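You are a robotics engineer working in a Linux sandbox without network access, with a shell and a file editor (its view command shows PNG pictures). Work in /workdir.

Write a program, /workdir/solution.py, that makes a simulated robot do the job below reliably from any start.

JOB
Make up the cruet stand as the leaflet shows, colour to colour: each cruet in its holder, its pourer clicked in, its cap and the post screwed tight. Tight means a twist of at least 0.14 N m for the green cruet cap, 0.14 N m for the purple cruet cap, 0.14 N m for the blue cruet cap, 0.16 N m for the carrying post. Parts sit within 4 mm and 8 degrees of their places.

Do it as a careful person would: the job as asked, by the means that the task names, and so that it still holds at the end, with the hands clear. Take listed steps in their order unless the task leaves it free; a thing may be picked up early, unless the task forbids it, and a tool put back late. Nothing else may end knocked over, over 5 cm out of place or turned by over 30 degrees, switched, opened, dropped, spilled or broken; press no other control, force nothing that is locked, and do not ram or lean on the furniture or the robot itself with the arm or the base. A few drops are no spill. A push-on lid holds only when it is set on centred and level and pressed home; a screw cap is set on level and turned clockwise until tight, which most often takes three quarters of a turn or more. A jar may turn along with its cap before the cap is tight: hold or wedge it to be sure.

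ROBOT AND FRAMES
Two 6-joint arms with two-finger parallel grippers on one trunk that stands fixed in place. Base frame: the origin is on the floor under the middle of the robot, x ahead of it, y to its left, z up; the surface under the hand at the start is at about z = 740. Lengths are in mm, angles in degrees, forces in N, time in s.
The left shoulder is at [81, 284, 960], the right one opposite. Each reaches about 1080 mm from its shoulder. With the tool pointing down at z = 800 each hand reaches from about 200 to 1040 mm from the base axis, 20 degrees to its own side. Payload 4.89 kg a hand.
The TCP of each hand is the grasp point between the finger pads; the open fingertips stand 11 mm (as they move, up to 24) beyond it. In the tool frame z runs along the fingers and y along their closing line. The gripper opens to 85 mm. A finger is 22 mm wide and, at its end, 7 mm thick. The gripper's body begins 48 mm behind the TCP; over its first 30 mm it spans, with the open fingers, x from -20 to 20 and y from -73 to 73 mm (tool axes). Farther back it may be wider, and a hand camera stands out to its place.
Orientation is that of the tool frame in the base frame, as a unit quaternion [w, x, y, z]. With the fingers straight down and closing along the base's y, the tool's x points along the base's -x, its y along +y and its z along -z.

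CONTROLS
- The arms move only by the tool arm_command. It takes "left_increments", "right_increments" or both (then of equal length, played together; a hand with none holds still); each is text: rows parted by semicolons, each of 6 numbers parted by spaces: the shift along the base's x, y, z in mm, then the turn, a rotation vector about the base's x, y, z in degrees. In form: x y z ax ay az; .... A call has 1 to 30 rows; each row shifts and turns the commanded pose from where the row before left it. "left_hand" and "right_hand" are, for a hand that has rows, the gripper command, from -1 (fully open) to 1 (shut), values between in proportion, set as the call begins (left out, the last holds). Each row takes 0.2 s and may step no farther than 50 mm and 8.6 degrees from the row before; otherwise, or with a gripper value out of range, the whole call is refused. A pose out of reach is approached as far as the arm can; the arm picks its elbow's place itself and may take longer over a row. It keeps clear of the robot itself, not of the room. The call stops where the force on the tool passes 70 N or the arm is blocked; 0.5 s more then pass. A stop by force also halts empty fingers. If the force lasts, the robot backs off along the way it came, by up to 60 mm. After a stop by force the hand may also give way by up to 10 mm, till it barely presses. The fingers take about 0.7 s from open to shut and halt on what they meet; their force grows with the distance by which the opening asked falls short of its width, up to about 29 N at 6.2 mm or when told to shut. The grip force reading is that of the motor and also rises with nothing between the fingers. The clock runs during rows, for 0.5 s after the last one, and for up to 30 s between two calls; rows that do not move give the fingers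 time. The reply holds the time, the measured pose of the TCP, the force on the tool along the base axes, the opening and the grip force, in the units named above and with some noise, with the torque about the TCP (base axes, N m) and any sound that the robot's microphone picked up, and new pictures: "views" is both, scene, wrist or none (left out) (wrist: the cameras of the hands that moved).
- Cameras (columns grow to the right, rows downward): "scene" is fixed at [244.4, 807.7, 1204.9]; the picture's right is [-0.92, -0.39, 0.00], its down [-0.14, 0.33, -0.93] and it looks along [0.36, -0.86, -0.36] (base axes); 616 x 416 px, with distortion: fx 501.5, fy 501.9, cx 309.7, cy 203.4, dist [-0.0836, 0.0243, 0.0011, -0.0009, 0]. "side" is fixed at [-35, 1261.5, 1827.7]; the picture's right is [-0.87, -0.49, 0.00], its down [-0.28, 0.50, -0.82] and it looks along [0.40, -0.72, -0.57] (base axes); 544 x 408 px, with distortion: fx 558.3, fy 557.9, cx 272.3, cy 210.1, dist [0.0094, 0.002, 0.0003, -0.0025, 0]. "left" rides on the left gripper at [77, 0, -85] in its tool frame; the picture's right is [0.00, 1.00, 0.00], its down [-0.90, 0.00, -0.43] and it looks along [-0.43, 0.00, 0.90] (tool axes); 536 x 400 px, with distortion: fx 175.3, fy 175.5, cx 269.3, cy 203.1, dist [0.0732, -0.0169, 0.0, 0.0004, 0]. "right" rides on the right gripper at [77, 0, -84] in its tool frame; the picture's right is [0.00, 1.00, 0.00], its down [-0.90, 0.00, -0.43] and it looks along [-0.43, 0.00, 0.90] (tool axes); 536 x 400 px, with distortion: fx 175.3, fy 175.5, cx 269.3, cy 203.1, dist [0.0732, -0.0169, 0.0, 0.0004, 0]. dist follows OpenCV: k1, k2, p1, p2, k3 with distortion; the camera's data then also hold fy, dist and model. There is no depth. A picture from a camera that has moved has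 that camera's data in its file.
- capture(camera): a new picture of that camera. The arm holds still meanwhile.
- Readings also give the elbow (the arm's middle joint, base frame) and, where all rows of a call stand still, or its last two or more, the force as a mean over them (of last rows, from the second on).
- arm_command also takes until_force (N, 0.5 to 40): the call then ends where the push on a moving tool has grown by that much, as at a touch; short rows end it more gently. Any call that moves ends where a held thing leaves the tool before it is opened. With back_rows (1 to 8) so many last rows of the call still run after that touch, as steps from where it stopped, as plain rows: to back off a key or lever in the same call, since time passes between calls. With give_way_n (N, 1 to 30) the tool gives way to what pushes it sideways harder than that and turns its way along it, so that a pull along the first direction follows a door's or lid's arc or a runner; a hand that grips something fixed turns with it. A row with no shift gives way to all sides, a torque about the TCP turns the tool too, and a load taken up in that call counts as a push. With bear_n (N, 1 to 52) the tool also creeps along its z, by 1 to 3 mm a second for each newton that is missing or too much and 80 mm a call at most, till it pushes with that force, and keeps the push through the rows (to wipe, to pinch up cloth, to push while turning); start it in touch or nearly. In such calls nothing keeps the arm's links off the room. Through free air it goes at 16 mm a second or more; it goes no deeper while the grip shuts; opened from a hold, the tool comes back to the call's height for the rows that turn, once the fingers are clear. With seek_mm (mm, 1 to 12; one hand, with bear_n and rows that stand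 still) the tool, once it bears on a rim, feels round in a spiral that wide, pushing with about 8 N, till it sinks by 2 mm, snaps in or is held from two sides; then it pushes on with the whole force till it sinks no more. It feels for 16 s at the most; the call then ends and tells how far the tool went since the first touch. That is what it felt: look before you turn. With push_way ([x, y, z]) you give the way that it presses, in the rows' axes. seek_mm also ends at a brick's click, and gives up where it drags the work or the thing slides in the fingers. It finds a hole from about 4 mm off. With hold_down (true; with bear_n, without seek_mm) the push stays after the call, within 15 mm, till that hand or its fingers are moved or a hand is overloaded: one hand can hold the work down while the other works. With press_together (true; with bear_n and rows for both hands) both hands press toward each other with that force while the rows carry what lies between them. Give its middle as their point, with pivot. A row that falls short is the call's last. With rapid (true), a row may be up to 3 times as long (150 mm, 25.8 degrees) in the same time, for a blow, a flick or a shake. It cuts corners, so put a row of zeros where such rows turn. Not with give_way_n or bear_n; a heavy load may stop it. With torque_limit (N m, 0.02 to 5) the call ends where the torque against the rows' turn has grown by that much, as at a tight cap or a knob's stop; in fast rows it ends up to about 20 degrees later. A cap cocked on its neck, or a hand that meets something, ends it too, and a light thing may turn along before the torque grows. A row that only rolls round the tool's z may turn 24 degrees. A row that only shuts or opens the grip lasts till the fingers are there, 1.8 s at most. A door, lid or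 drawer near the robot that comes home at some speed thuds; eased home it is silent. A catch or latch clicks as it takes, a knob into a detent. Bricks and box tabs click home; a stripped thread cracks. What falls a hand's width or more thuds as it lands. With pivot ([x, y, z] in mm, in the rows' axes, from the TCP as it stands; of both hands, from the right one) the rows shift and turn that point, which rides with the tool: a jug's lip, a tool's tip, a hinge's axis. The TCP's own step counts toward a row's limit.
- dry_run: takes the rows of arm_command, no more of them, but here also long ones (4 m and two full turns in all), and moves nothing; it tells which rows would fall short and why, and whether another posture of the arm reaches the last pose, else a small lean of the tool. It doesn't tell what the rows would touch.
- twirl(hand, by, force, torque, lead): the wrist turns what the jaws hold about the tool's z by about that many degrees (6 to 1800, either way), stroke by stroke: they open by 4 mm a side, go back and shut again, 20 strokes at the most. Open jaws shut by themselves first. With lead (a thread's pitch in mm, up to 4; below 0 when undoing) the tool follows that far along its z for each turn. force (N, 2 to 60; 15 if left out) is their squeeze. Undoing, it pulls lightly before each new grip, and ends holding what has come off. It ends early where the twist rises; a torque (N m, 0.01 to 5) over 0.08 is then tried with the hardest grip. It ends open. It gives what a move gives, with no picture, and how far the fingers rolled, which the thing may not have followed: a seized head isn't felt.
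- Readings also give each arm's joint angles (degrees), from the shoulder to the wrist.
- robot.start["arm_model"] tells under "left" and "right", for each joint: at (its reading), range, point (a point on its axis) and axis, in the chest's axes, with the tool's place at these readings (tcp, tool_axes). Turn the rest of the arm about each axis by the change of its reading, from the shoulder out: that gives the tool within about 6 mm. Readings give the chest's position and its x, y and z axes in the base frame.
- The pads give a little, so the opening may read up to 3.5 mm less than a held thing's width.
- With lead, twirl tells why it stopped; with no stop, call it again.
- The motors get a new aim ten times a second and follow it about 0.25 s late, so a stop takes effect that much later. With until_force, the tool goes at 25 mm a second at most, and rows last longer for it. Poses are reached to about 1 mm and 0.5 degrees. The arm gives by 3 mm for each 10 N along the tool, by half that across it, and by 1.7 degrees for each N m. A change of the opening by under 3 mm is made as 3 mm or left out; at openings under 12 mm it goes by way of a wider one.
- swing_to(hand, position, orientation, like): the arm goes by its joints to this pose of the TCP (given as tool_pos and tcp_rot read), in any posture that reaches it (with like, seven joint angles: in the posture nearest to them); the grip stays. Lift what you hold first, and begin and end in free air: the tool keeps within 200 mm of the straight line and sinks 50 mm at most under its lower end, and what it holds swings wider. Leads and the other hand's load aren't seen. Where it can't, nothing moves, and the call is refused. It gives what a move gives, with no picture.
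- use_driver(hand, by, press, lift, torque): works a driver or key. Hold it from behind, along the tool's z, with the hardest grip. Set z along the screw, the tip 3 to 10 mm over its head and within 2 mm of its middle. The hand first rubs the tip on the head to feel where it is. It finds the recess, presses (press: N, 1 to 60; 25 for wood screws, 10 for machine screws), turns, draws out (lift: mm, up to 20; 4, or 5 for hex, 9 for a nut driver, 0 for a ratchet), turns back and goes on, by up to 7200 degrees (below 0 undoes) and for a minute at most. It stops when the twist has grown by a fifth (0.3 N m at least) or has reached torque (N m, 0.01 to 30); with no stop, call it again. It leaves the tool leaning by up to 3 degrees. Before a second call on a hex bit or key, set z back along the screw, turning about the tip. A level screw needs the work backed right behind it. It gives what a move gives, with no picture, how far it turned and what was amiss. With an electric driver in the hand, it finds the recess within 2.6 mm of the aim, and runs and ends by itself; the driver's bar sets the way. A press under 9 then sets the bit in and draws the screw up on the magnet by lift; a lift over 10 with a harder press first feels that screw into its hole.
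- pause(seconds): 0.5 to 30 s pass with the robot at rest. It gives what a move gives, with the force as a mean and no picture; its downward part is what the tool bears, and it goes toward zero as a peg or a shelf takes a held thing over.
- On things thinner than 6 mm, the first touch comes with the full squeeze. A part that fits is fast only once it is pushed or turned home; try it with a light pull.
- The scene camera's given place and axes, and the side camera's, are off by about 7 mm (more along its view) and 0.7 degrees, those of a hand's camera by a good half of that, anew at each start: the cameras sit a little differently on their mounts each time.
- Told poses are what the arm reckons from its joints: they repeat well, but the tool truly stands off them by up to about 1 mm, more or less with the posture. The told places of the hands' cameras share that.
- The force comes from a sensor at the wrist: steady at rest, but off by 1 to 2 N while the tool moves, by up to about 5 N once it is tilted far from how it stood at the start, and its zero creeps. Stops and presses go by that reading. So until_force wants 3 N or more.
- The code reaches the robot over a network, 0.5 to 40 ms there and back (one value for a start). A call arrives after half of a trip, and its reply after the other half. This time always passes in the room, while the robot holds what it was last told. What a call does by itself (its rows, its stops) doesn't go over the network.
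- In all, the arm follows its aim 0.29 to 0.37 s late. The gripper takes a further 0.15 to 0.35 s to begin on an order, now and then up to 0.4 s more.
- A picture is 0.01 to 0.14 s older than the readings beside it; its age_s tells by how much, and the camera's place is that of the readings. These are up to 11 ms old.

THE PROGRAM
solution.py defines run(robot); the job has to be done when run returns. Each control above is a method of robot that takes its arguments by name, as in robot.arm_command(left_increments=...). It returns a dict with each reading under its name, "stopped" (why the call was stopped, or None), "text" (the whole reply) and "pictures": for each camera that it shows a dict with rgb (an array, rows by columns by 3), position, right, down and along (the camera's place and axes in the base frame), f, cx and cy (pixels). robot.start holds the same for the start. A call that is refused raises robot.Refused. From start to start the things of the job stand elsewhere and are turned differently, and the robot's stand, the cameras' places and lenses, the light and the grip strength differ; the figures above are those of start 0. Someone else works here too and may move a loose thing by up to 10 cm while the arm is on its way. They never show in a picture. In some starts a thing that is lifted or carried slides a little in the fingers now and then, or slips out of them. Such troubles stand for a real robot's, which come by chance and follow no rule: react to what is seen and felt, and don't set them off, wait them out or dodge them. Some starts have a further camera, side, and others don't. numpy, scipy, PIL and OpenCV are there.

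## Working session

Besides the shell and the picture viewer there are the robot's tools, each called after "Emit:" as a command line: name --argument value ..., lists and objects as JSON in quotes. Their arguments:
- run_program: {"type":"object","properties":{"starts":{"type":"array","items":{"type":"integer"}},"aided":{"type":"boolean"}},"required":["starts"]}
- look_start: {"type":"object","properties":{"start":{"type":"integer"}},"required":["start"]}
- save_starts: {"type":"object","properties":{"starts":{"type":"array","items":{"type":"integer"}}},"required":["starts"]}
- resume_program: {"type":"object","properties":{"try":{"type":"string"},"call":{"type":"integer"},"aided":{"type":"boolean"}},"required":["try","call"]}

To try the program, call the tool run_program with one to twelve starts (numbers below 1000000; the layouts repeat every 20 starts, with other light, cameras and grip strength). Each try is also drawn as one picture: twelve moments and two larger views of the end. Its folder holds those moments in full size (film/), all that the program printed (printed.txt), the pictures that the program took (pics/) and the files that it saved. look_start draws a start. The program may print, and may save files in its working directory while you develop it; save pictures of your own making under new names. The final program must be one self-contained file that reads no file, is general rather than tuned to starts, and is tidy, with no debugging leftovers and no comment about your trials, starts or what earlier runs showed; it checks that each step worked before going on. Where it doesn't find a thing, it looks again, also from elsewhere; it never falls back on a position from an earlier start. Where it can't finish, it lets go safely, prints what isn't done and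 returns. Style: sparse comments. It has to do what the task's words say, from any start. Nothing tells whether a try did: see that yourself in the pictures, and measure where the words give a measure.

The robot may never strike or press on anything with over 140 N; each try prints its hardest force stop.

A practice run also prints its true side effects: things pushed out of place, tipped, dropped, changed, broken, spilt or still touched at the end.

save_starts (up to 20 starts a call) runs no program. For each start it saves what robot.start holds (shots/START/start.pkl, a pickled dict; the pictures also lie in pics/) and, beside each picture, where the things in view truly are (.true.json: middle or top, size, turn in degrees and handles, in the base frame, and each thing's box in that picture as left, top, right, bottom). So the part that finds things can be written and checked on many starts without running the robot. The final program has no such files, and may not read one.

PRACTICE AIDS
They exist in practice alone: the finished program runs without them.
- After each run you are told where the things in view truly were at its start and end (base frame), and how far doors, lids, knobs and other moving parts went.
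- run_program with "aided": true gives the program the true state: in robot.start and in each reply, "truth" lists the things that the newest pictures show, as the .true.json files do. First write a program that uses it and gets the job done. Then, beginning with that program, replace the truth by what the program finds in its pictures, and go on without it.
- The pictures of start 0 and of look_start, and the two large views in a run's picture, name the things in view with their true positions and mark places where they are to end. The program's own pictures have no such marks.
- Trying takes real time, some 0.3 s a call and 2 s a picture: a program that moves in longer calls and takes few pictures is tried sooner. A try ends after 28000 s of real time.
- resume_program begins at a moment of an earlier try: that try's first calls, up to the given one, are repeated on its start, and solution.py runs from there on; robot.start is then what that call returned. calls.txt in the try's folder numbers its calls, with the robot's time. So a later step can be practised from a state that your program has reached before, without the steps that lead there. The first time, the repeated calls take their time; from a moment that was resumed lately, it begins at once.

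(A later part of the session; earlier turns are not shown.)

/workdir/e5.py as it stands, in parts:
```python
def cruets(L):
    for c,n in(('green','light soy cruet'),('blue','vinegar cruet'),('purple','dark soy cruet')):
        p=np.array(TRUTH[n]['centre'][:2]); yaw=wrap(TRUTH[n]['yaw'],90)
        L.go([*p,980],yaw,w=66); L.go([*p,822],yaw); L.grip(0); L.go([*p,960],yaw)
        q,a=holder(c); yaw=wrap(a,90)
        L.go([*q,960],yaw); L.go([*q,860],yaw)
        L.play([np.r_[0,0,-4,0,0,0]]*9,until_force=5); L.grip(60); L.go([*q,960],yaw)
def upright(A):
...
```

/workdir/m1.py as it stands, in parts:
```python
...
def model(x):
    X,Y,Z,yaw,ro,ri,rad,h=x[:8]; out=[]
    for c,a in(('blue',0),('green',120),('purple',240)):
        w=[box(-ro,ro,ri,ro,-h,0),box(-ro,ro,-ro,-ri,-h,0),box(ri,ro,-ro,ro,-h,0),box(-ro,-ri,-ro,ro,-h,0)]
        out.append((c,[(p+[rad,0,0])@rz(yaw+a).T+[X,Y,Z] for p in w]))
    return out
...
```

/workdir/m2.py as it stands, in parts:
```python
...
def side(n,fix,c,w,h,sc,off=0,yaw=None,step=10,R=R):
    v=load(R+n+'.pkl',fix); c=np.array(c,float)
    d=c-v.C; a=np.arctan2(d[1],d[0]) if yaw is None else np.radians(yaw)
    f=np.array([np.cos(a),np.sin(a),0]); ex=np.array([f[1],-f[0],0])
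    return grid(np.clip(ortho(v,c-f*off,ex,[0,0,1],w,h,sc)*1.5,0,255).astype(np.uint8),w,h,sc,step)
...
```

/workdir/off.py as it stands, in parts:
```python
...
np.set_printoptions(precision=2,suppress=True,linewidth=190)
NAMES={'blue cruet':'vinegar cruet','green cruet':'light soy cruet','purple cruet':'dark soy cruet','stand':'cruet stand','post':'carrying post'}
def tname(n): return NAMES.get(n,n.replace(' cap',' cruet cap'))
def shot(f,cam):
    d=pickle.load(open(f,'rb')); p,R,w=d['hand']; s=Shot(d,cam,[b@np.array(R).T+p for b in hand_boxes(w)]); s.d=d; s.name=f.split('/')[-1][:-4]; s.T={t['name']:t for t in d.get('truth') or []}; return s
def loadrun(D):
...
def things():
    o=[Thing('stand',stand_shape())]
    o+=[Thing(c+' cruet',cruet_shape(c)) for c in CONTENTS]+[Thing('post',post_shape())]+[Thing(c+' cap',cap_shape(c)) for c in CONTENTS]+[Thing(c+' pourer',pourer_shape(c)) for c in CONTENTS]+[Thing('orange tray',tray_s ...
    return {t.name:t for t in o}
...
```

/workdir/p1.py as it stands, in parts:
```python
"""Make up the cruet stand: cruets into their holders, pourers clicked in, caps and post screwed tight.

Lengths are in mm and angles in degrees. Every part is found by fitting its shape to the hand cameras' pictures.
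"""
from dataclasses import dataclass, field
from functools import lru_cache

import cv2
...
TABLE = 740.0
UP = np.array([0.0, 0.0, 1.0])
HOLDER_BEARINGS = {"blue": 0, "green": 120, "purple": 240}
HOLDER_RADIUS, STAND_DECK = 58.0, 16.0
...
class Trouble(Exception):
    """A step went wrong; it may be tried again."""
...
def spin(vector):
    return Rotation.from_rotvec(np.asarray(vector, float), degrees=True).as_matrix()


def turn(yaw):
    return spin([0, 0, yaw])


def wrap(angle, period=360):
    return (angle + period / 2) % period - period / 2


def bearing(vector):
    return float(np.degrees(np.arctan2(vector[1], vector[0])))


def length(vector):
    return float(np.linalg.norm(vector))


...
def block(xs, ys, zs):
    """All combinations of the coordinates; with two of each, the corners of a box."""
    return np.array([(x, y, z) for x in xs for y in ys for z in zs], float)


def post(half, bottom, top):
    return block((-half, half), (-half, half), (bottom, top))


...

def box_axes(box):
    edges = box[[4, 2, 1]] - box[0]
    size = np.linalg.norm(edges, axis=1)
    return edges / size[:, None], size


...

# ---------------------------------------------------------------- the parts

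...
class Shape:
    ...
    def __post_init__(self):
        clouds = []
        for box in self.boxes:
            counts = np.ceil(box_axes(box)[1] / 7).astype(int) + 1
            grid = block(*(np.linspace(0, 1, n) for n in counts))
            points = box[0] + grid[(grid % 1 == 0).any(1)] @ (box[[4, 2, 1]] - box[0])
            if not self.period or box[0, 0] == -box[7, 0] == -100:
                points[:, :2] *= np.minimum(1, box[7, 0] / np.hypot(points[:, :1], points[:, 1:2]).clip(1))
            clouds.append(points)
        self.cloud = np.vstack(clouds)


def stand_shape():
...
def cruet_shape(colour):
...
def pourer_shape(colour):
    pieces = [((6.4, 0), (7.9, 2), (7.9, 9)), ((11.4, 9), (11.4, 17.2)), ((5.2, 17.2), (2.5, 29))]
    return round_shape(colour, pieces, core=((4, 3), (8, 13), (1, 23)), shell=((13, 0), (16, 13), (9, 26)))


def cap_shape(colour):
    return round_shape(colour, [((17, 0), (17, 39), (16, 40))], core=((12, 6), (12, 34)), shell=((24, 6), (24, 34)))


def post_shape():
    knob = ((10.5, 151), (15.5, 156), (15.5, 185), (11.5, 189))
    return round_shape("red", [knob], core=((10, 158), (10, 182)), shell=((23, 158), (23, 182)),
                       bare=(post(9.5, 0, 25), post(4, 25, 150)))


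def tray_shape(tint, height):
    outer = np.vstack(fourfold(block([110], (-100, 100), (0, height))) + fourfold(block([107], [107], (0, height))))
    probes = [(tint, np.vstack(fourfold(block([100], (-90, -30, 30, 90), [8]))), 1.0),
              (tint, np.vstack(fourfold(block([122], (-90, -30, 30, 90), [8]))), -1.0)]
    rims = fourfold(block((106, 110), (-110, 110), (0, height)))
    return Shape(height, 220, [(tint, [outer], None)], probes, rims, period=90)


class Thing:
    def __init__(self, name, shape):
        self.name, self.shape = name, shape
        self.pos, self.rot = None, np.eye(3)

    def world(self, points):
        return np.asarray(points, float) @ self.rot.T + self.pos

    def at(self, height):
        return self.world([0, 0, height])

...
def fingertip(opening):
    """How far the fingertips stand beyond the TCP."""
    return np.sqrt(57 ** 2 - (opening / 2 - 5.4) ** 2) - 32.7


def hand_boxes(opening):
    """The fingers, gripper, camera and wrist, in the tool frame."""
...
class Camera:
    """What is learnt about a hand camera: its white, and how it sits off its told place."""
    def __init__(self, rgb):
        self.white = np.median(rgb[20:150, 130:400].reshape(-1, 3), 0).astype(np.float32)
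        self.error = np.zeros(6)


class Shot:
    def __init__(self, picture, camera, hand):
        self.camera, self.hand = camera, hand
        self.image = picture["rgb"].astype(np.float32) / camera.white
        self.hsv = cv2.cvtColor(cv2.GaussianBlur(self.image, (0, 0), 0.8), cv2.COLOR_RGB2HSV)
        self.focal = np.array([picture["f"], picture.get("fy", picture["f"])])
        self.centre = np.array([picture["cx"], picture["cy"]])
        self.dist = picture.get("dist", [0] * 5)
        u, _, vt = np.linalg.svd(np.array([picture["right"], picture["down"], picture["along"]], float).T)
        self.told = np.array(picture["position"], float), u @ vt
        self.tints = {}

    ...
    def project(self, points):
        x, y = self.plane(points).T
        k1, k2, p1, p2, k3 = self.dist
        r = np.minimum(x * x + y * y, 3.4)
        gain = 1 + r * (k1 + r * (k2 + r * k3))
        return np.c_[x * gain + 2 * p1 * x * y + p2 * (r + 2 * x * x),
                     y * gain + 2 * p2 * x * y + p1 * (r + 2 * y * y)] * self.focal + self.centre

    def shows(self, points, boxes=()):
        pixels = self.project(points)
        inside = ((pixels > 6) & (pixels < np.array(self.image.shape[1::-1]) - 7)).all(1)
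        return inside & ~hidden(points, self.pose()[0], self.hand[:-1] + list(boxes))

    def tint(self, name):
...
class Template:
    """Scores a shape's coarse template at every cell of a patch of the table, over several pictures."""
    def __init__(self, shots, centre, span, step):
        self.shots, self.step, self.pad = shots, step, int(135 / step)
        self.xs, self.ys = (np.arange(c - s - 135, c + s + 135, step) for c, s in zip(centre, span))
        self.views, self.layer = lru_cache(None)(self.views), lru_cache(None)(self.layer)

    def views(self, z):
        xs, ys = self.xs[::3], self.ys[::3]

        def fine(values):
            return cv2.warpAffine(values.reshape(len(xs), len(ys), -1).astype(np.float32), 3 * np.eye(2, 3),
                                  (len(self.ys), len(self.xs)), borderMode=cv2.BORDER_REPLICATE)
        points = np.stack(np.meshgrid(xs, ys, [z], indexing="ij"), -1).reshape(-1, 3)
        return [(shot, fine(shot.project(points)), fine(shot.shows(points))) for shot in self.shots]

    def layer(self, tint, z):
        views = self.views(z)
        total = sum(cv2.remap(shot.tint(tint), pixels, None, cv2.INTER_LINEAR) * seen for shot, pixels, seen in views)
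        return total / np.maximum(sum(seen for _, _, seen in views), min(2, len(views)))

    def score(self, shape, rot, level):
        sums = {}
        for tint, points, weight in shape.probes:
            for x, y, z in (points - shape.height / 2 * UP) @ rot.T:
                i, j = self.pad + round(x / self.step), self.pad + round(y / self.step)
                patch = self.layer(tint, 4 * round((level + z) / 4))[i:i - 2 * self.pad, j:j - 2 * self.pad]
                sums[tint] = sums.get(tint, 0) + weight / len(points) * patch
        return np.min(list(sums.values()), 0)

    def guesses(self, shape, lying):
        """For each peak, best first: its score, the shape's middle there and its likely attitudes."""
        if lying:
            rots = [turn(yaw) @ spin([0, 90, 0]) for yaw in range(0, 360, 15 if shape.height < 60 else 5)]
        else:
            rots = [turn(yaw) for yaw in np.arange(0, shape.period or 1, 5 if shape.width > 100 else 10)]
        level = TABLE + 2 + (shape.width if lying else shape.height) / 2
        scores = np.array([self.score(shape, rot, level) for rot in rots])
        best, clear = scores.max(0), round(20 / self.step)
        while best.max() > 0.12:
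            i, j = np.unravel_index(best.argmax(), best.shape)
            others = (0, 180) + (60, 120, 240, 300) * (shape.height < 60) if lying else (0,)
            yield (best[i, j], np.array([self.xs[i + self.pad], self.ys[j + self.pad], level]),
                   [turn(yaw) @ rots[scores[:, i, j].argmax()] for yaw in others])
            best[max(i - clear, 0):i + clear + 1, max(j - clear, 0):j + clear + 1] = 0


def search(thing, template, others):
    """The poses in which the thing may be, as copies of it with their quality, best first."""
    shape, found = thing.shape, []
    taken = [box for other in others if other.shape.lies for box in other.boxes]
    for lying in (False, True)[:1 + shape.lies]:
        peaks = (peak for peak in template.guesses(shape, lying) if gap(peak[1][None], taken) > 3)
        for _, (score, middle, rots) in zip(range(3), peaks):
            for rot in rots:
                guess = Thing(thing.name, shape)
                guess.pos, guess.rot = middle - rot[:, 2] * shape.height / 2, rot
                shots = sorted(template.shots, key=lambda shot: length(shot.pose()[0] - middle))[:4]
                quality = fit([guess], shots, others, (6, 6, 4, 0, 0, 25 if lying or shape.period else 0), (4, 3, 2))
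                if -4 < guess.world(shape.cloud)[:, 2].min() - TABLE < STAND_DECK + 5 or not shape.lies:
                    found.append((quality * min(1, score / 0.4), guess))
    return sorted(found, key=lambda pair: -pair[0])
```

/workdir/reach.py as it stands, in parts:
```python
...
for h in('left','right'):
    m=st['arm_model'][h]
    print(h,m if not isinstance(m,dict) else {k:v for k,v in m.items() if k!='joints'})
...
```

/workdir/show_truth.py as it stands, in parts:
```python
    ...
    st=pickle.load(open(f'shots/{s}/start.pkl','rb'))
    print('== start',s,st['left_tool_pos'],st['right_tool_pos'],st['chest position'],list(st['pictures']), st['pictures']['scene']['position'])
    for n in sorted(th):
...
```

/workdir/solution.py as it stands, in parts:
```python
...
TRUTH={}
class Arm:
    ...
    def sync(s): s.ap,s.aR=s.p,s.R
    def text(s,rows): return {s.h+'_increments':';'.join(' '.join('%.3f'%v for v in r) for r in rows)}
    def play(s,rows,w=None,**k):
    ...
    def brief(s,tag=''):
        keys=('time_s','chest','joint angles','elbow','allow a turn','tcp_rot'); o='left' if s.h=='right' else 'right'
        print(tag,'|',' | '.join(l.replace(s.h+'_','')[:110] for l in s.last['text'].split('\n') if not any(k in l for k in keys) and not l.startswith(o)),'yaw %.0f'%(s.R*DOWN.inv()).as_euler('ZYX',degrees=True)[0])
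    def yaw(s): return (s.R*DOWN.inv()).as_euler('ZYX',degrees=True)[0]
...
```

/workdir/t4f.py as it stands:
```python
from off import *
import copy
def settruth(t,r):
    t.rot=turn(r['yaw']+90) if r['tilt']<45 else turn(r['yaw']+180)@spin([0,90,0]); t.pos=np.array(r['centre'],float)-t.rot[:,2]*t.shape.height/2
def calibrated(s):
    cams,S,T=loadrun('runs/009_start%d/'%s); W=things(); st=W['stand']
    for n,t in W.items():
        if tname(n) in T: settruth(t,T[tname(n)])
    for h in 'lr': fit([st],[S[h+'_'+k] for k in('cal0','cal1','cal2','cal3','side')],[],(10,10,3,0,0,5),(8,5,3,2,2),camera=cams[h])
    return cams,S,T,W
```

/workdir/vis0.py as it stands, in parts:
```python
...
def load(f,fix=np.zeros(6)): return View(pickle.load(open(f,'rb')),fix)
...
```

```bash
cd /workdir; python - <<'E'
s=open('p1.py').read()
s=s.replace("""            others = (0, 180) + (60, 120, 240, 300) * (shape.height < 60) if lying else (0,)
""","")
s=s.replace("""for yaw in others])""","""for yaw in doubts])""")
s=s.replace("""            rots = [turn(yaw) @ spin([0, 90, 0]) for yaw in range(0, 360, 15 if shape.height < 60 else 5)]
""","""            stubby = shape.height < 1.5 * shape.width
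            rots = [turn(yaw) @ spin([0, 90, 0]) for yaw in range(0, 360, 15 if stubby else 5)]
            doubts = range(0, 360, 60 if stubby else 180)
""").replace("""5 if shape.width > 100 else 10)]
""","""5 if shape.width > 100 else 10)]
            doubts = (0, 30, 60) if shape.lies and shape.period else (0,)
""")
open('p1.py','w').write(s)
E
export OMP_NUM_THREADS=1; python t4.py 41 42 43 44 45 46 > v/o1.txt & python t4.py 47 48 49 50 51 52 > v/o2.txt; wait; cat v/o1.txt v/o2.txt
```

```text
Traceback (most recent call last):
  File "/workdir/t4.py", line 14, in <module>
    res=search(t,tp,known); report('wide',t,res,T,out); known.append(t)
  File "/workdir/p1.py", line 453, in search
    for _, (score, middle, rots) in zip(range(3), peaks):
                                    ~~~^^^^^^^^^^^^^^^^^
  File "/workdir/p1.py", line 452, in <genexpr>
    peaks = (peak for peak in template.guesses(shape, lying) if gap(peak[1][None], taken) > 3)
                              ~~~~~~~~~~~~~~~~^^^^^^^^^^^^^^
  File "/workdir/p1.py", line 438, in guesses
    scores = np.array([self.score(shape, rot, level) for rot in rots])
                       ~~~~~~~~~~^^^^^^^^^^^^^^^^^^^
  File "/workdir/p1.py", line 425, in score
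    sums[tint] = sums.get(tint, 0) + weight / len(points) * patch
                 ~~~~~~~~~~~~~~~~~~^~~~~~~~~~~~~~~~~~~~~~~~~~~~~~
ValueError: operands could not be broadcast together with shapes (152,282) (0,282) 
Traceback (most recent call last):
  File "/workdir/t4.py", line 14, in <module>
    res=search(t,tp,known); report('wide',t,res,T,out); known.append(t)
  File "/workdir/p1.py", line 453, in search
    for _, (score, middle, rots) in zip(range(3), peaks):
                                    ~~~^^^^^^^^^^^^^^^^^
  File "/workdir/p1.py", line 452, in <genexpr>
    peaks = (peak for peak in template.guesses(shape, lying) if gap(peak[1][None], taken) > 3)
                              ~~~~~~~~~~~~~~~~^^^^^^^^^^^^^^
  File "/workdir/p1.py", line 438, in guesses
    scores = np.array([self.score(shape, rot, level) for rot in rots])
                       ~~~~~~~~~~^^^^^^^^^^^^^^^^^^^
  File "/workdir/p1.py", line 425, in score
    sums[tint] = sums.get(tint, 0) + weight / len(points) * patch
                 ~~~~~~~~~~~~~~~~~~^~~~~~~~~~~~~~~~~~~~~~~~~~~~~~
ValueError: operands could not be broadcast together with shapes (152,282) (0,282) 
```

```bash
cd /workdir; sed -i 's/int(135 \/ step)/int(160 \/ step)/; s/c - s - 135, c + s + 135/c - s - 160, c + s + 160/' p1.py
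export OMP_NUM_THREADS=1; python t4.py 41 42 43 44 45 46 > v/o1.txt & python t4.py 47 48 49 50 51 52 > v/o2.txt; wait; cat v/o1.txt v/o2.txt | sed 's/np.float32//g; s/array//g'
```

```text
Still running in the background as job /tmp/bash_jobs.1000/3a0b8be6acd0 (pid 3146).
```

```bash
cd /workdir; ps aux | grep t4.py | head; cat v/o1.txt v/o2.txt | sed 's/np.float32//g; s/array//g'; cat /tmp/bash_jobs.1000/3a0b8be6acd0/rc; free -m
```

```text
agent     3481  0.0  0.0   4320  2584 ?        S    20:35   0:00 grep t4.py
41 wide cream tray good [] bad [(0.42, ([  2.,   5., -15.,   0.]))]
41 near blue cruet good [] bad []
41 near purple cruet good [] bad []
42 near blue cruet good [] bad []
42 near green cruet good [] bad []
42 near purple cruet good [] bad []
43 near blue cruet good [] bad []
43 near green cruet good [] bad [(0.31, ([   4., -120.,   -6.,   13.]))]
43 near purple cruet good [] bad []
44 near blue cruet good [] bad []
44 near purple cruet good [] bad []
45 near blue cruet good [] bad []
45 near green cruet good [] bad [((0.02), ([ -35., -132.,  -36.,  999.]))]
45 near purple cruet good [] bad []
46 wide cream tray good [] bad [(0.4, ([  2.,   2., -15.,  -0.]))]
46 near blue cruet good [] bad []
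46 near purple cruet good [] bad []
time 9.332879304885864 1990.2474250793457
('wide', 'cruet') good min 0.42 med 0.55 bad max 0.32 margin 0.17 [-0.46  0.61  0.65  0.2 ] [0.46 0.84 0.48 0.6 ]
('wide', 'post') good min 0.78 med 0.89 bad max 0.29 margin 0.48 [-0.51  1.02 -0.29  0.  ] [1.16 1.68 0.79 0.  ]
('wide', 'cap') good min 0.73 med 0.85 bad max 0.58 margin 0.24 [-0.09  0.06 -0.2   0.  ] [0.75 0.74 0.36 0.  ]
('wide', 'pourerL') good min 0.73 med 0.82 bad max 0.73 margin 0.12 [-0.8   0.38  1.   13.51] [ 0.73  0.69  1.42 32.83]
('wide', 'pourer') good min 0.64 med 0.82 bad max 0.73 margin 0.10 [-0.09  0.23  0.81  0.  ] [0.66 0.74 0.28 0.  ]
('wide', 'tray') good min 0.00 med 0.54 bad max 0.42 margin -0.42 [ 2.79  0.29 -0.91 -0.19] [0.59 3.56 3.95 0.36]
('near', 'cruet') good min 0.00 med 0.00 bad max 0.31 margin -0.31 [-0.11  0.38  0.81 -0.2 ] [0.29 0.69 0.33 0.24]
('near', 'post') good min 0.77 med 0.86 bad max 0.27 margin 0.59 [ 0.06  0.93 -0.39  0.  ] [0.58 0.75 0.46 0.  ]
('near', 'pourerL') good min 0.76 med 0.82 bad max 0.64 margin 0.20 [-0.95  0.63  1.27 14.25] [ 0.38  0.52  0.75 34.12]
('near', 'pourer') good min 0.84 med 0.86 bad max 0.65 margin 0.19 [-0.77  0.58  1.76  0.  ] [0.56 0.6  0.52 0.  ]
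('near', 'cap') good min 0.66 med 0.69 bad max 0.34 margin 0.33 [ 0.09  0.36 -1.19  0.  ] [0.42 0.57 0.35 0.  ]
0
               total        used        free      shared  buff/cache   available
Mem:            3984         259        3820          13          58        3725
Swap:              0           0           0
```

```bash
cd /workdir; cat /tmp/bash_jobs.1000/3a0b8be6acd0/stderr; export OMP_NUM_THREADS=1; timeout 200 python - <<'E' 2>&1 | sed 's/np.float32//g; s/array//g' | tail -32 | cut -c1-170
import sys,resource,cProfile,pstats
sys.argv=['t4.py','47']
pr=cProfile.Profile(); pr.enable(); exec(open('t4.py').read()); pr.disable()
print('MB',resource.getrusage(resource.RUSAGE_SELF).ru_maxrss/1e3)
pstats.Stats(pr).sort_stats('tottime').print_stats(8)
E
```

```text
bash: line 104:  3150 Killed                     python t4.py 47 48 49 50 51 52 > v/o2.txt
47 near blue cruet good [] bad []
47 near green cruet good [] bad [((0.22), ([ -19., -117.,  -39.,  999.]))]
47 near purple cruet good [] bad []
time 10.610572576522827 3.421860456466675
('wide', 'cruet') good min 0.46 med 0.58 bad max 0.28 margin 0.28 [-0.13  1.08 -0.19  0.02] [0.44 0.37 0.26 0.3 ]
('wide', 'post') good min 0.94 med 0.94 bad max 0.05 margin 0.89 [-0.31  1.57 -0.61  0.  ] [0. 0. 0. 0.]
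('wide', 'cap') good min 0.73 med 0.74 bad max 0.52 margin 0.22 [ 1.15  0.5  -1.06  0.  ] [0.65 0.79 0.3  0.  ]
('wide', 'pourerL') good min 0.88 med 0.88 bad max 0.66 margin 0.22 [-0.56  0.7   1.29 -0.21] [0. 0. 0. 0.]
('wide', 'pourer') good min 0.73 med 0.76 bad max 0.62 margin 0.13 [ 1.19  0.81 -0.49  0.  ] [0.04 0.03 0.18 0.  ]
('wide', 'tray') good min 0.42 med 0.54 bad max 0.29 margin 0.23 [4.02 2.82 0.21 0.08] [0.73 4.22 3.96 0.25]
('near', 'cruet') good min 0.00 med 0.00 bad max 0.22 margin -0.22 [nan nan nan nan] [nan nan nan nan]
('near', 'post') good min 0.90 med 0.90 bad max 0.09 margin 0.81 [ 0.32  1.19 -0.34  0.  ] [0. 0. 0. 0.]
('near', 'pourerL') good min 0.85 med 0.85 bad max 0.56 margin 0.29 [-0.92  1.19  2.03 -0.49] [0. 0. 0. 0.]
('near', 'pourer') good min 0.88 med 0.88 bad max 0.59 margin 0.29 [-0.56  1.23  1.98  0.  ] [0. 0. 0. 0.]
('near', 'cap') good min 0.73 med 0.73 bad max 0.26 margin 0.47 [ 0.65  0.3  -0.91  0.  ] [0. 0. 0. 0.]
MB 625.032
         5870640 function calls (5855572 primitive calls) in 15.390 seconds

   Ordered by: internal time
   List reduced from 2310 to 8 due to restriction <8>

   ncalls  tottime  percall  cumtime  percall filename:lineno(function)
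   654380    3.020    0.000    3.020    0.000 {method 'reduce' of 'numpy.ufunc' objects}
     4246    2.588    0.001    6.447    0.002 /workdir/p1.py:86(hidden)
    29178    0.760    0.000    1.896    0.000 /workdir/p1.py:266(project)
   129112    0.700    0.000    1.327    0.000 /workdir/p1.py:80(box_axes)
     7862    0.692    0.000    0.692    0.000 {remap}
     3946    0.594    0.000    1.468    0.000 /workdir/p1.py:288(outline)
      893    0.475    0.001    4.233    0.005 /workdir/p1.py:419(score)
```

```bash
cd /workdir; grep -n -i -E "twirl|rolled|twist|regrip|^turn" runs/007_start0/printed.txt | cut -c1-330 | sed -n '1,14p;40,62p'; grep -n -E "^(touch|push|seek|down|set)" runs/007_start0/printed.txt | cut -c1-260 | head -24
```

```text
73:twirl | tool_pos: [704.5, 66.4, 896.7] | force: [-0.5, 0.9, 0.3] | mean force: [-0.53, 0.82, -0.13] | moment: [-0.12, -0.14, 0.02] | gripper_width: 50.8 | grip_force: 0.0 | stops so far: 1 | fingers rolled: 360.0 | strokes: 4 yaw -0
75:twirl | tool_pos: [705.4, 67.1, 894.3] | force: [-1.4, 1.0, 0.1] | mean force: [-1.49, 0.87, 0.41] | moment: [-0.14, -0.24, 0.03] | gripper_width: 50.8 | grip_force: 0.1 | stops so far: 1 | fingers rolled: 318.0 | strokes: 5 | stopped: the twist at the wrist rose to the torque asked for yaw -1
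77:twirl | tool_pos: [705.6, 67.2, 894.5] | force: [-0.9, 0.9, 0.1] | mean force: [-0.84, 0.85, 0.04] | moment: [-0.17, -0.17, 0.03] | gripper_width: 51.2 | grip_force: 0.0 | stops so far: 1 | fingers rolled: 7.0 | strokes: 2 | stopped: the twist at the wrist rose to the torque asked for yaw -13
79:twirl | tool_pos: [705.6, 67.2, 894.7] | force: [-0.7, 0.4, 0.2] | mean force: [-0.57, 0.51, 0.16] | moment: [-0.07, -0.13, 0.02] | gripper_width: 49.5 | grip_force: 0.1 | stops so far: 1 | fingers rolled: 1.0 | strokes: 2 | stopped: the twist at the wrist rose to the torque asked for yaw -23
81:twirl | tool_pos: [705.5, 66.8, 895.1] | force: [0.4, 0.1, -1.0] | mean force: [0.1, 0.11, -0.84] | moment: [-0.01, 0.01, 0.03] | gripper_width: 50.8 | grip_force: 0.1 | stops so far: 1 | fingers rolled: 6.0 | strokes: 2 | stopped: the twist at the wrist rose to the torque asked for yaw -34
84:regrip | tool_pos: [705.5, 66.8, 895.2] | force: [0.0, 0.1, -0.6] | mean force: [0.15, 0.07, -0.62] | moment: [0.0, -0.05, 0.03] | gripper_width: 33.5 | grip_force: 28.7 | stops so far: 1 yaw -34
85:turn | tool_pos: [705.5, 66.8, 895.2] | force: [0.1, 0.6, -0.8] | mean force: [0.12, 0.44, -0.74] | moment: [-0.09, -0.05, 0.04] | gripper_width: 33.5 | grip_force: 29.0 | stops so far: 1 yaw -36
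86:turn | tool_pos: [705.2, 66.8, 895.2] | force: [-1.6, 0.9, -0.8] | mean force: [-1.46, 0.72, -0.54] | moment: [-0.12, -0.06, 0.2] | gripper_width: 33.5 | grip_force: 28.7 | stops so far: 1 yaw -38
87:turn | tool_pos: [705.2, 66.8, 895.2] | force: [-0.6, 0.4, -0.7] | mean force: [-1.0, 0.41, -0.62] | moment: [-0.14, -0.13, 0.36] | gripper_width: 33.5 | grip_force: 28.4 | stops so far: 1 yaw -39
92:twirl | tool_pos: [624.1, 125.6, 897.0] | force: [-1.5, 0.5, -0.6] | mean force: [-1.28, 0.48, -0.37] | moment: [-0.08, -0.25, 0.01] | gripper_width: 50.8 | grip_force: 0.2 | stops so far: 1 | fingers rolled: 360.0 | strokes: 4 yaw -0
94:twirl | tool_pos: [624.4, 125.2, 893.9] | force: [0.0, 0.9, -0.5] | mean force: [-0.22, 0.71, -0.58] | moment: [-0.13, -0.05, 0.02] | gripper_width: 50.8 | grip_force: 0.1 | stops so far: 1 | fingers rolled: 318.0 | strokes: 5 | stopped: the twist at the wrist rose to the torque asked for yaw -2
96:twirl | tool_pos: [624.0, 125.2, 894.2] | force: [-0.4, 0.9, -1.0] | mean force: [-0.68, 0.91, -1.05] | moment: [-0.14, -0.07, 0.05] | gripper_width: 51.2 | grip_force: 0.0 | stops so far: 1 | fingers rolled: 7.0 | strokes: 2 | stopped: the twist at the wrist rose to the torque asked for yaw -13
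98:twirl | tool_pos: [623.9, 125.7, 894.4] | force: [-0.9, 0.1, -1.0] | mean force: [-0.81, 0.33, -1.04] | moment: [-0.02, -0.15, 0.03] | gripper_width: 49.5 | grip_force: 0.1 | stops so far: 1 | fingers rolled: 0.0 | strokes: 2 | stopped: the twist at the wrist rose to the torque asked for yaw -22
100:twirl | tool_pos: [624.0, 126.3, 894.8] | force: [-1.0, 0.7, -0.2] | mean force: [-1.07, 0.48, -0.26] | moment: [-0.11, -0.18, 0.03] | gripper_width: 50.8 | grip_force: 0.0 | stops so far: 1 | fingers rolled: 7.0 | strokes: 2 | stopped: the twist at the wrist rose to the torque asked for yaw -33
8:touch | tool_pos: [567.2, -325.5, 763.9] | force: [-3.3, 1.1, -1.7] | moment: [-0.04, -0.21, -0.1] | gripper_width: 38.0 | grip_force: 0.7 | stops so far: 1 | stopped in row 4 (right hand): the force on the tool changed by as much as was asked; the commanded
13:set | tool_pos: [456.0, -200.2, 768.4] | force: [1.7, 2.8, 3.1] | moment: [-0.23, 0.43, -0.27] | gripper_width: 22.8 | grip_force: 28.4 | stops so far: 1 | stopped in row 5 (right hand): the force on the tool changed by as much as was asked; the commanded p
16:seek | tool_pos: [700.7, 66.6, 895.5] | force: [1.9, 0.9, 8.0] | mean force: [-0.76, 0.23, 7.46] | moment: [-0.09, -0.22, 0.02] | gripper_width: 22.8 | grip_force: 29.1 | the right tool went since the first touch: [-4.5, -0.9, 0.6] | stops so far: 1 yaw 0
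21:touch | tool_pos: [701.0, 66.7, 903.4] | force: [-0.2, 0.5, 0.9] | moment: [-0.08, -0.06, 0.03] | gripper_width: 13.5 | grip_force: 0.1 | stops so far: 1 | stopped in row 9 (right hand): the force on the tool changed by as much as was asked; the commanded p
22:push | tool_pos: [701.1, 66.9, 903.4] | force: [-0.5, 0.5, 3.6] | moment: [-0.1, -0.03, 0.03] | gripper_width: 13.5 | grip_force: 0.0 | stops so far: 1 yaw 0
23:push | tool_pos: [701.3, 67.0, 903.3] | force: [-0.4, 0.1, 5.3] | moment: [-0.08, -0.01, 0.03] | gripper_width: 13.5 | grip_force: 0.0 | stops so far: 1 yaw 0
24:push | tool_pos: [701.5, 67.1, 903.3] | force: [-0.8, 0.1, 7.1] | moment: [-0.12, -0.02, 0.02] | gripper_width: 13.5 | grip_force: 0.0 | stops so far: 1 yaw 0
25:push | tool_pos: [701.6, 67.1, 903.2] | force: [-1.6, -0.8, 10.7] | moment: [-0.1, 0.0, 0.02] | gripper_width: 13.5 | grip_force: 0.2 | stops so far: 1 yaw 0
26:push | tool_pos: [701.4, 67.0, 903.2] | force: [-0.6, -0.3, 12.2] | moment: [-0.07, -0.07, 0.03] | gripper_width: 13.5 | grip_force: 0.2 | stops so far: 1 yaw 0
27:push | tool_pos: [701.6, 67.1, 903.1] | force: [-1.2, -0.3, 15.7] | moment: [-0.17, -0.04, 0.02] | gripper_width: 13.5 | grip_force: 0.1 | stops so far: 1 yaw 0
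28:push | tool_pos: [701.5, 67.0, 903.0] | force: [-1.2, -0.3, 17.3] | moment: [-0.15, -0.05, 0.03] | gripper_width: 13.5 | grip_force: 0.1 | stops so far: 1 yaw 0
29:push | tool_pos: [701.6, 67.1, 902.9] | force: [-1.8, -0.6, 20.6] | moment: [-0.15, -0.07, 0.03] | gripper_width: 14.0 | grip_force: 0.7 | stops so far: 1 yaw 0
30:push | tool_pos: [701.6, 67.2, 902.9] | force: [-2.2, -0.7, 22.8] | moment: [-0.17, -0.06, 0.02] | gripper_width: 14.0 | grip_force: 0.7 | stops so far: 1 yaw 0
31:push | tool_pos: [701.6, 67.2, 902.8] | force: [-2.3, -1.1, 24.6] | moment: [-0.17, -0.04, 0.02] | gripper_width: 14.0 | grip_force: 1.0 | stops so far: 1 yaw 0
34:seek | tool_pos: [622.0, 130.6, 896.3] | force: [-0.5, -2.0, 8.2] | mean force: [-0.5, 0.32, 7.49] | moment: [-0.17, -0.21, 0.04] | gripper_width: 22.8 | grip_force: 28.8 | the right tool went since the first touch: [-1.6, 4.6, 0.9] | stops so far: 1 yaw 0
39:touch | tool_pos: [622.8, 130.0, 903.9] | force: [0.0, -0.3, 1.0] | moment: [-0.09, -0.09, 0.03] | gripper_width: 13.5 | grip_force: 0.1 | stops so far: 1 | stopped in row 9 (right hand): the force on the tool changed by as much as was asked; the commanded 
40:push | tool_pos: [623.0, 129.7, 903.7] | force: [0.2, -0.5, 3.1] | moment: [-0.18, -0.08, 0.03] | gripper_width: 14.0 | grip_force: 0.7 | stops so far: 1 yaw 0
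41:push | tool_pos: [623.0, 130.1, 903.6] | force: [0.5, -0.5, 5.0] | moment: [-0.26, -0.13, 0.02] | gripper_width: 14.0 | grip_force: 1.2 | stops so far: 1 yaw 0
42:push | tool_pos: [623.0, 130.0, 903.4] | force: [-0.5, -1.6, 7.6] | moment: [-0.23, -0.14, 0.02] | gripper_width: 14.0 | grip_force: 0.7 | stops so far: 1 yaw 0
43:push | tool_pos: [622.7, 130.1, 903.5] | force: [0.2, -1.8, 11.2] | moment: [-0.3, -0.18, 0.01] | gripper_width: 14.0 | grip_force: 1.0 | stops so far: 1 yaw 0
44:push | tool_pos: [623.0, 130.3, 903.4] | force: [-1.1, -2.8, 12.7] | moment: [-0.34, -0.12, 0.01] | gripper_width: 14.0 | grip_force: 1.5 | stops so far: 1 yaw -0
45:push | tool_pos: [623.4, 129.3, 902.9] | force: [-0.5, -2.8, 14.3] | moment: [-0.28, -0.18, 0.03] | gripper_width: 14.0 | grip_force: 1.4 | stops so far: 1 yaw 0
46:push | tool_pos: [623.3, 129.7, 902.9] | force: [-0.4, -4.2, 18.6] | moment: [-0.25, -0.15, 0.03] | gripper_width: 14.0 | grip_force: 1.6 | stops so far: 1 yaw 0
47:push | tool_pos: [623.6, 129.3, 902.7] | force: [-0.4, -4.6, 20.4] | moment: [-0.25, -0.13, 0.03] | gripper_width: 14.5 | grip_force: 2.1 | stops so far: 1 yaw 0
```

```bash
cd /workdir; python - <<'E'
s=open('p1.py').read()
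s=s.replace("from functools import lru_cache\n","")
s=s.replace("from dataclasses import dataclass, field\n","from copy import copy\nfrom dataclasses import dataclass, field\n")
a=s.index("def box_axes"); b=s.index("# ---------------------------------------------------------------- the parts")
s=s[:a]+'''def box_frames(boxes):
    """First corners, axes and sizes of boxes."""
    boxes = np.reshape(boxes, (-1, 8, 3))
    edges = boxes[:, [4, 2, 1]] - boxes[:, :1]
    sizes = np.linalg.norm(edges, axis=2, keepdims=True)
    return boxes[:, 0, :, None], edges / sizes, sizes


def hidden(points, eye, boxes, margin=1.5):
    """Which points have one of the boxes between them and the eye."""
    corners, axes, sizes = box_frames(boxes)
    start, way = axes @ (eye[:, None] - corners), axes @ (points - eye).T + 1e-9
    a, b = (-margin - start) / way, (sizes + margin - start) / way
    enter, leave = np.minimum(a, b).max(1), np.maximum(a, b).min(1)
    return ((enter < leave) & (enter < 1) & (leave > 0)).any(0)


def gap(points, boxes):
    """The least distance from the points to the boxes, below zero inside."""
    corners, axes, sizes = box_frames(boxes)
    out = np.abs(axes @ (np.transpose(points) - corners) - sizes / 2) - sizes / 2
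    return (np.linalg.norm(out.clip(0), axis=1) + out.max(1).clip(None, 0)).min(initial=np.inf)


'''+s[b:]
s=s.replace("def post(half","def pillar(half").replace("[post(","[pillar(").replace(" post("," pillar(").replace("(post(","(pillar(")
s=s.replace("counts = np.ceil(box_axes(box)[1] / 7).astype(int) + 1","counts = np.ceil(box_frames(box)[2].ravel() / 7).astype(int) + 1")
s=s.replace("if not self.period or box[0, 0] == -box[7, 0] == -100:","if self.period != 90 and np.allclose(box.mean(0)[:2], 0):")
s=s.replace('''    def __init__(self, picture, camera, hand):
        self.camera, self.hand = camera, hand
''','''    def __init__(self, picture, camera, hand, load=None):
        self.camera, self.hand, self.load = camera, hand, load.boxes if load else []
''')
s=s.replace("self.hand[:-1] + list(boxes))","[*self.hand, *self.load, *boxes])")
s=s.replace("self.views, self.layer = lru_cache(None)(self.views), lru_cache(None)(self.layer)","self.views, self.layers = {}, {}")
a=s.index("    def views(self, z):"); b=s.index("    def score(")
s=s[:a]+'''    def layer(self, tint, z):
        """How much the pictures show the tint at each cell, at this height."""
        xs, ys = self.xs[::3], self.ys[::3]

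        def fine(values):
            return cv2.warpAffine(values.reshape(len(xs), len(ys), -1).astype(np.float32), 3 * np.eye(2, 3),
                                  (len(self.ys), len(self.xs)), borderMode=cv2.BORDER_REPLICATE)
        if z not in self.views:
            points = np.stack(np.meshgrid(xs, ys, [z], indexing="ij"), -1).reshape(-1, 3)
            self.views[z] = [(shot, shot.project(points), shot.shows(points)) for shot in self.shots]
        if (tint, z) not in self.layers:
            total = sum(cv2.remap(shot.tint(tint), fine(pixels), None, cv2.INTER_LINEAR) * fine(seen)
                        for shot, pixels, seen in self.views[z])
            self.layers[tint, z] = total / fine(sum(seen for _, _, seen in self.views[z]).clip(2))
        return self.layers[tint, z]

'''+s[b:]
a=s.index("def search(")
s=s[:a]+'''def search(thing, template, others):
    """The poses in which the thing may be, as copies of it with their quality, best first."""
    shape, found = thing.shape, []

    def examine(guess, weight):
        shots = sorted(template.shots, key=lambda shot: length(shot.pose()[0] - guess.middle))[:4]
        swivel = 25 if guess.lean > 45 or shape.period else 0
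        return weight * fit([guess], shots, others, (6, 6, 4 * shape.lies, 0, 0, swivel), (5, 3, 2)), guess

    if thing.pos is not None:
        found.append(examine(copy(thing), 1))
    taken = [box for other in others if other.shape.lies and shape.lies for box in other.boxes]
    for lying in (False, True)[:1 + shape.lies]:
        peaks = (peak for peak in template.guesses(shape, lying) if gap([peak[1]], taken) > 3)
        for _, (score, middle, rots) in zip(range(3), peaks):
            for rot in rots:
                guess = copy(thing)
                guess.pos, guess.rot = middle - rot[:, 2] * shape.height / 2 - 2 * UP * (not shape.lies), rot
                result = examine(guess, min(1, score / 0.35))
                if -5 < guess.world(shape.cloud)[:, 2].min() - TABLE < STAND_DECK + 5:
                    found.append(result)
    return sorted(found, key=lambda pair: -pair[0])
'''
open('p1.py','w').write(s)
s=open('off.py').read()
s=s.replace("for b in hand_boxes(w)])","for b in hand_boxes(w)[:-1]])")
open('off.py','w').write(s)
E
cat > p2.py <<'E'


# ---------------------------------------------------------------- the arms

def attitude(yaw, tilt=0):
    """Fingers down, then leant forward by tilt and turned by yaw."""
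    return turn(yaw) @ spin([0, -tilt, 0]) @ np.diag([-1.0, 1.0, -1.0])


class Arm:
    def __init__(self, robot, side):
        self.robot, self.side, self.inward = robot, side, 1 if side == "right" else -1
        self.model = model = {key: np.array(value) for key, value in robot.start["arm_model"][side].items()}
        points, axes = model["point"], model["axis"]
        self.shoulder = points[0] + robot.start["chest position"]
        self.span = length(points[3] - points[1]) + length(points[4] - points[3]) - 7
        self.side_offset = (points[5] - points[0]) @ axes[1]
        self.wrist_offset = abs((model["tcp"] - points[5]) @ axes[5])
        self.tool_length = length(np.cross(model["tcp"] - points[5], axes[5]))
        self.camera, self.load, self.sounds = None, None, ""
        self.read(robot.start)
        self.first_yaw = bearing(self.rot[:, 1]) - 90
        self.accept()

    def read(self, reply):
        self.pos, quaternion, self.force, self.moment, self.opening, self.joints = (
            np.array(reply[f"{self.side}_{name}"], float)
            for name in ("tool_pos", "tcp_rot", "force", "moment", "gripper_width", "joint angles"))
        self.rot = Rotation.from_quat(np.roll(quaternion, -1)).as_matrix()
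        self.sounds += " ".join(line for line in reply["text"].splitlines() if line.startswith("heard"))
        if self.load:
            self.load.pos, self.load.rot = self.pos + self.rot @ self.load_pos, self.rot @ self.load_rot
        return reply

    def accept(self):
        """Take the measured pose as the commanded one."""
        wound = self.first_yaw + (self.joints - self.model["at"]) @ self.model["axis"][:, 2]
        self.yaw = wound + wrap(bearing(self.rot[:, 1]) - 90 - wound)
        ahead, _, up = self.rot[:, 2] @ turn(self.yaw)
        self.aim, self.aim_rot, self.tilt = self.pos, self.rot, bearing([-up, ahead])

    def ceiling(self, pos, rot):
        """The greatest height that the TCP reaches above pos."""
        out = length((pos - self.tool_length * rot[:, 2] - self.shoulder)[:2])
        out = np.sqrt(max(out ** 2 - self.side_offset ** 2, 0)) - self.wrist_offset
        spare = self.span ** 2 - out ** 2
        return self.shoulder[2] + self.tool_length * rot[2, 2] + np.sign(spare) * np.sqrt(abs(spare))

    def play(self, rows, opening=None, **options):
        """Runs the rows; False if a force stopped them."""
        if opening is not None:
            options[self.side + "_hand"] = float(np.clip(1 - opening / 42.5, -1, 1))
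        for first in range(0, len(rows), 30):
            options[self.side + "_increments"] = ";".join(
                " ".join(f"{value:.3f}" for value in row) for row in rows[first:first + 30])
            stopped = self.read(self.robot.arm_command(**options))["stopped"]
            if stopped:
                self.accept()
            if self.load and self.opening < self.load_width - 6:
                lost, self.load = self.load, None
                lost.pos = None
                raise Trouble(f"the {lost.name} left the fingers")
            if stopped:
                return False
        return True

    def follow(self, poses, step=35, opening=None, **options):
        rows = []
        for pos, yaw, tilt in poses:
            count = int(max(length(pos - self.aim) / step, np.hypot(yaw - self.yaw, tilt - self.tilt) / 7)) + 1
            for share in np.arange(1, count + 1) / count:
                rot = attitude(self.yaw + (yaw - self.yaw) * share, self.tilt + (tilt - self.tilt) * share)
                rows.append(np.r_[(pos - self.aim) / count,
                                  Rotation.from_matrix(rot @ self.aim_rot.T).as_rotvec(degrees=True)])
                self.aim_rot = rot
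            self.aim, self.yaw, self.tilt = np.array(pos, float), yaw, tilt
        return self.play(rows + [np.zeros(6)], opening, **options)

    def move(self, poses, step=35, opening=None):
        """A move through free air, checked at its end."""
        for _ in range(3):
            if not self.follow(poses, step, opening):
                raise Trouble(f"the {self.side} arm was stopped on its way")
            poses = poses[-1:]
            if length(self.pos - poses[0][0]) < 2.5:
                return
            self.wait()
            self.accept()
        if length(self.pos - poses[0][0]) > 6:
            raise Trouble(f"the {self.side} arm did not arrive")

    def shift(self, pos, step=35, opening=None):
        self.move([(pos, self.yaw, self.tilt)], step, opening)

    def feel(self, pos, force, step=3):
        """Go toward pos until a touch; True if there was one."""
        return not self.follow([(pos, self.yaw, self.tilt)], step, until_force=force)

    def wait(self):
        self.play([np.zeros(6)] * 3)

    def grip(self, opening):
        self.load = None
        self.play([np.zeros(6)], opening)

    def hold(self, thing):
        self.load, self.load_width = thing, float(self.opening)
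        self.load_pos, self.load_rot = (thing.pos - self.pos) @ self.rot, self.rot.T @ thing.rot

    def twirl(self, **options):
        reply = self.read(self.robot.twirl(hand=self.side, **options))
        self.accept()
        return reply["text"]

    def look(self):
        picture = self.robot.capture(camera=self.side)["pictures"][self.side]
        self.camera = self.camera or Camera(picture["rgb"])
        hand = [box @ self.rot.T + self.pos for box in hand_boxes(self.opening)[:-1]]
        return Shot(picture, self.camera, hand, self.load)

    def boxes(self, rot, opening=None):
        """The hand and its load about the TCP, in base axes."""
        boxes = hand_boxes(self.opening if opening is None else opening)
        if self.load:
            boxes += [box @ self.load_rot.T + self.load_pos for box in self.load.shape.boxes]
        return np.array(boxes) @ rot.T


# ---------------------------------------------------------------- the job

class Part(Thing):
    """A thing to be fitted at seat, a point in the frame of its base."""

    def __init__(self, name, shape, base, seat, grip, waist, yaw=0, proud=0.0, pitch=0.0):
        super().__init__(name, shape)
        self.base, self.seat, self.yaw, self.pitch = base, np.array(seat, float), yaw, pitch
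        self.grip = grip  # height of the TCP on it when it stands
        self.waist = waist  # where along its axis it is taken when it lies
        self.proud = proud  # how far it rests above its seat until pressed or screwed home


class Job:
    MARGIN = 12
    TORQUE = 0.22

    def __init__(self, robot):
        self.arms = [Arm(robot, "left"), Arm(robot, "right")]
        self.stand = Thing("stand", stand_shape())
        self.trays = [Thing("orange tray", tray_shape("orange", 14)), Thing("cream tray", tray_shape("cream", 24))]
        self.cruets, self.pourers, self.caps, self.mounted = [], [], [], []
        for colour, yaw in HOLDER_BEARINGS.items():
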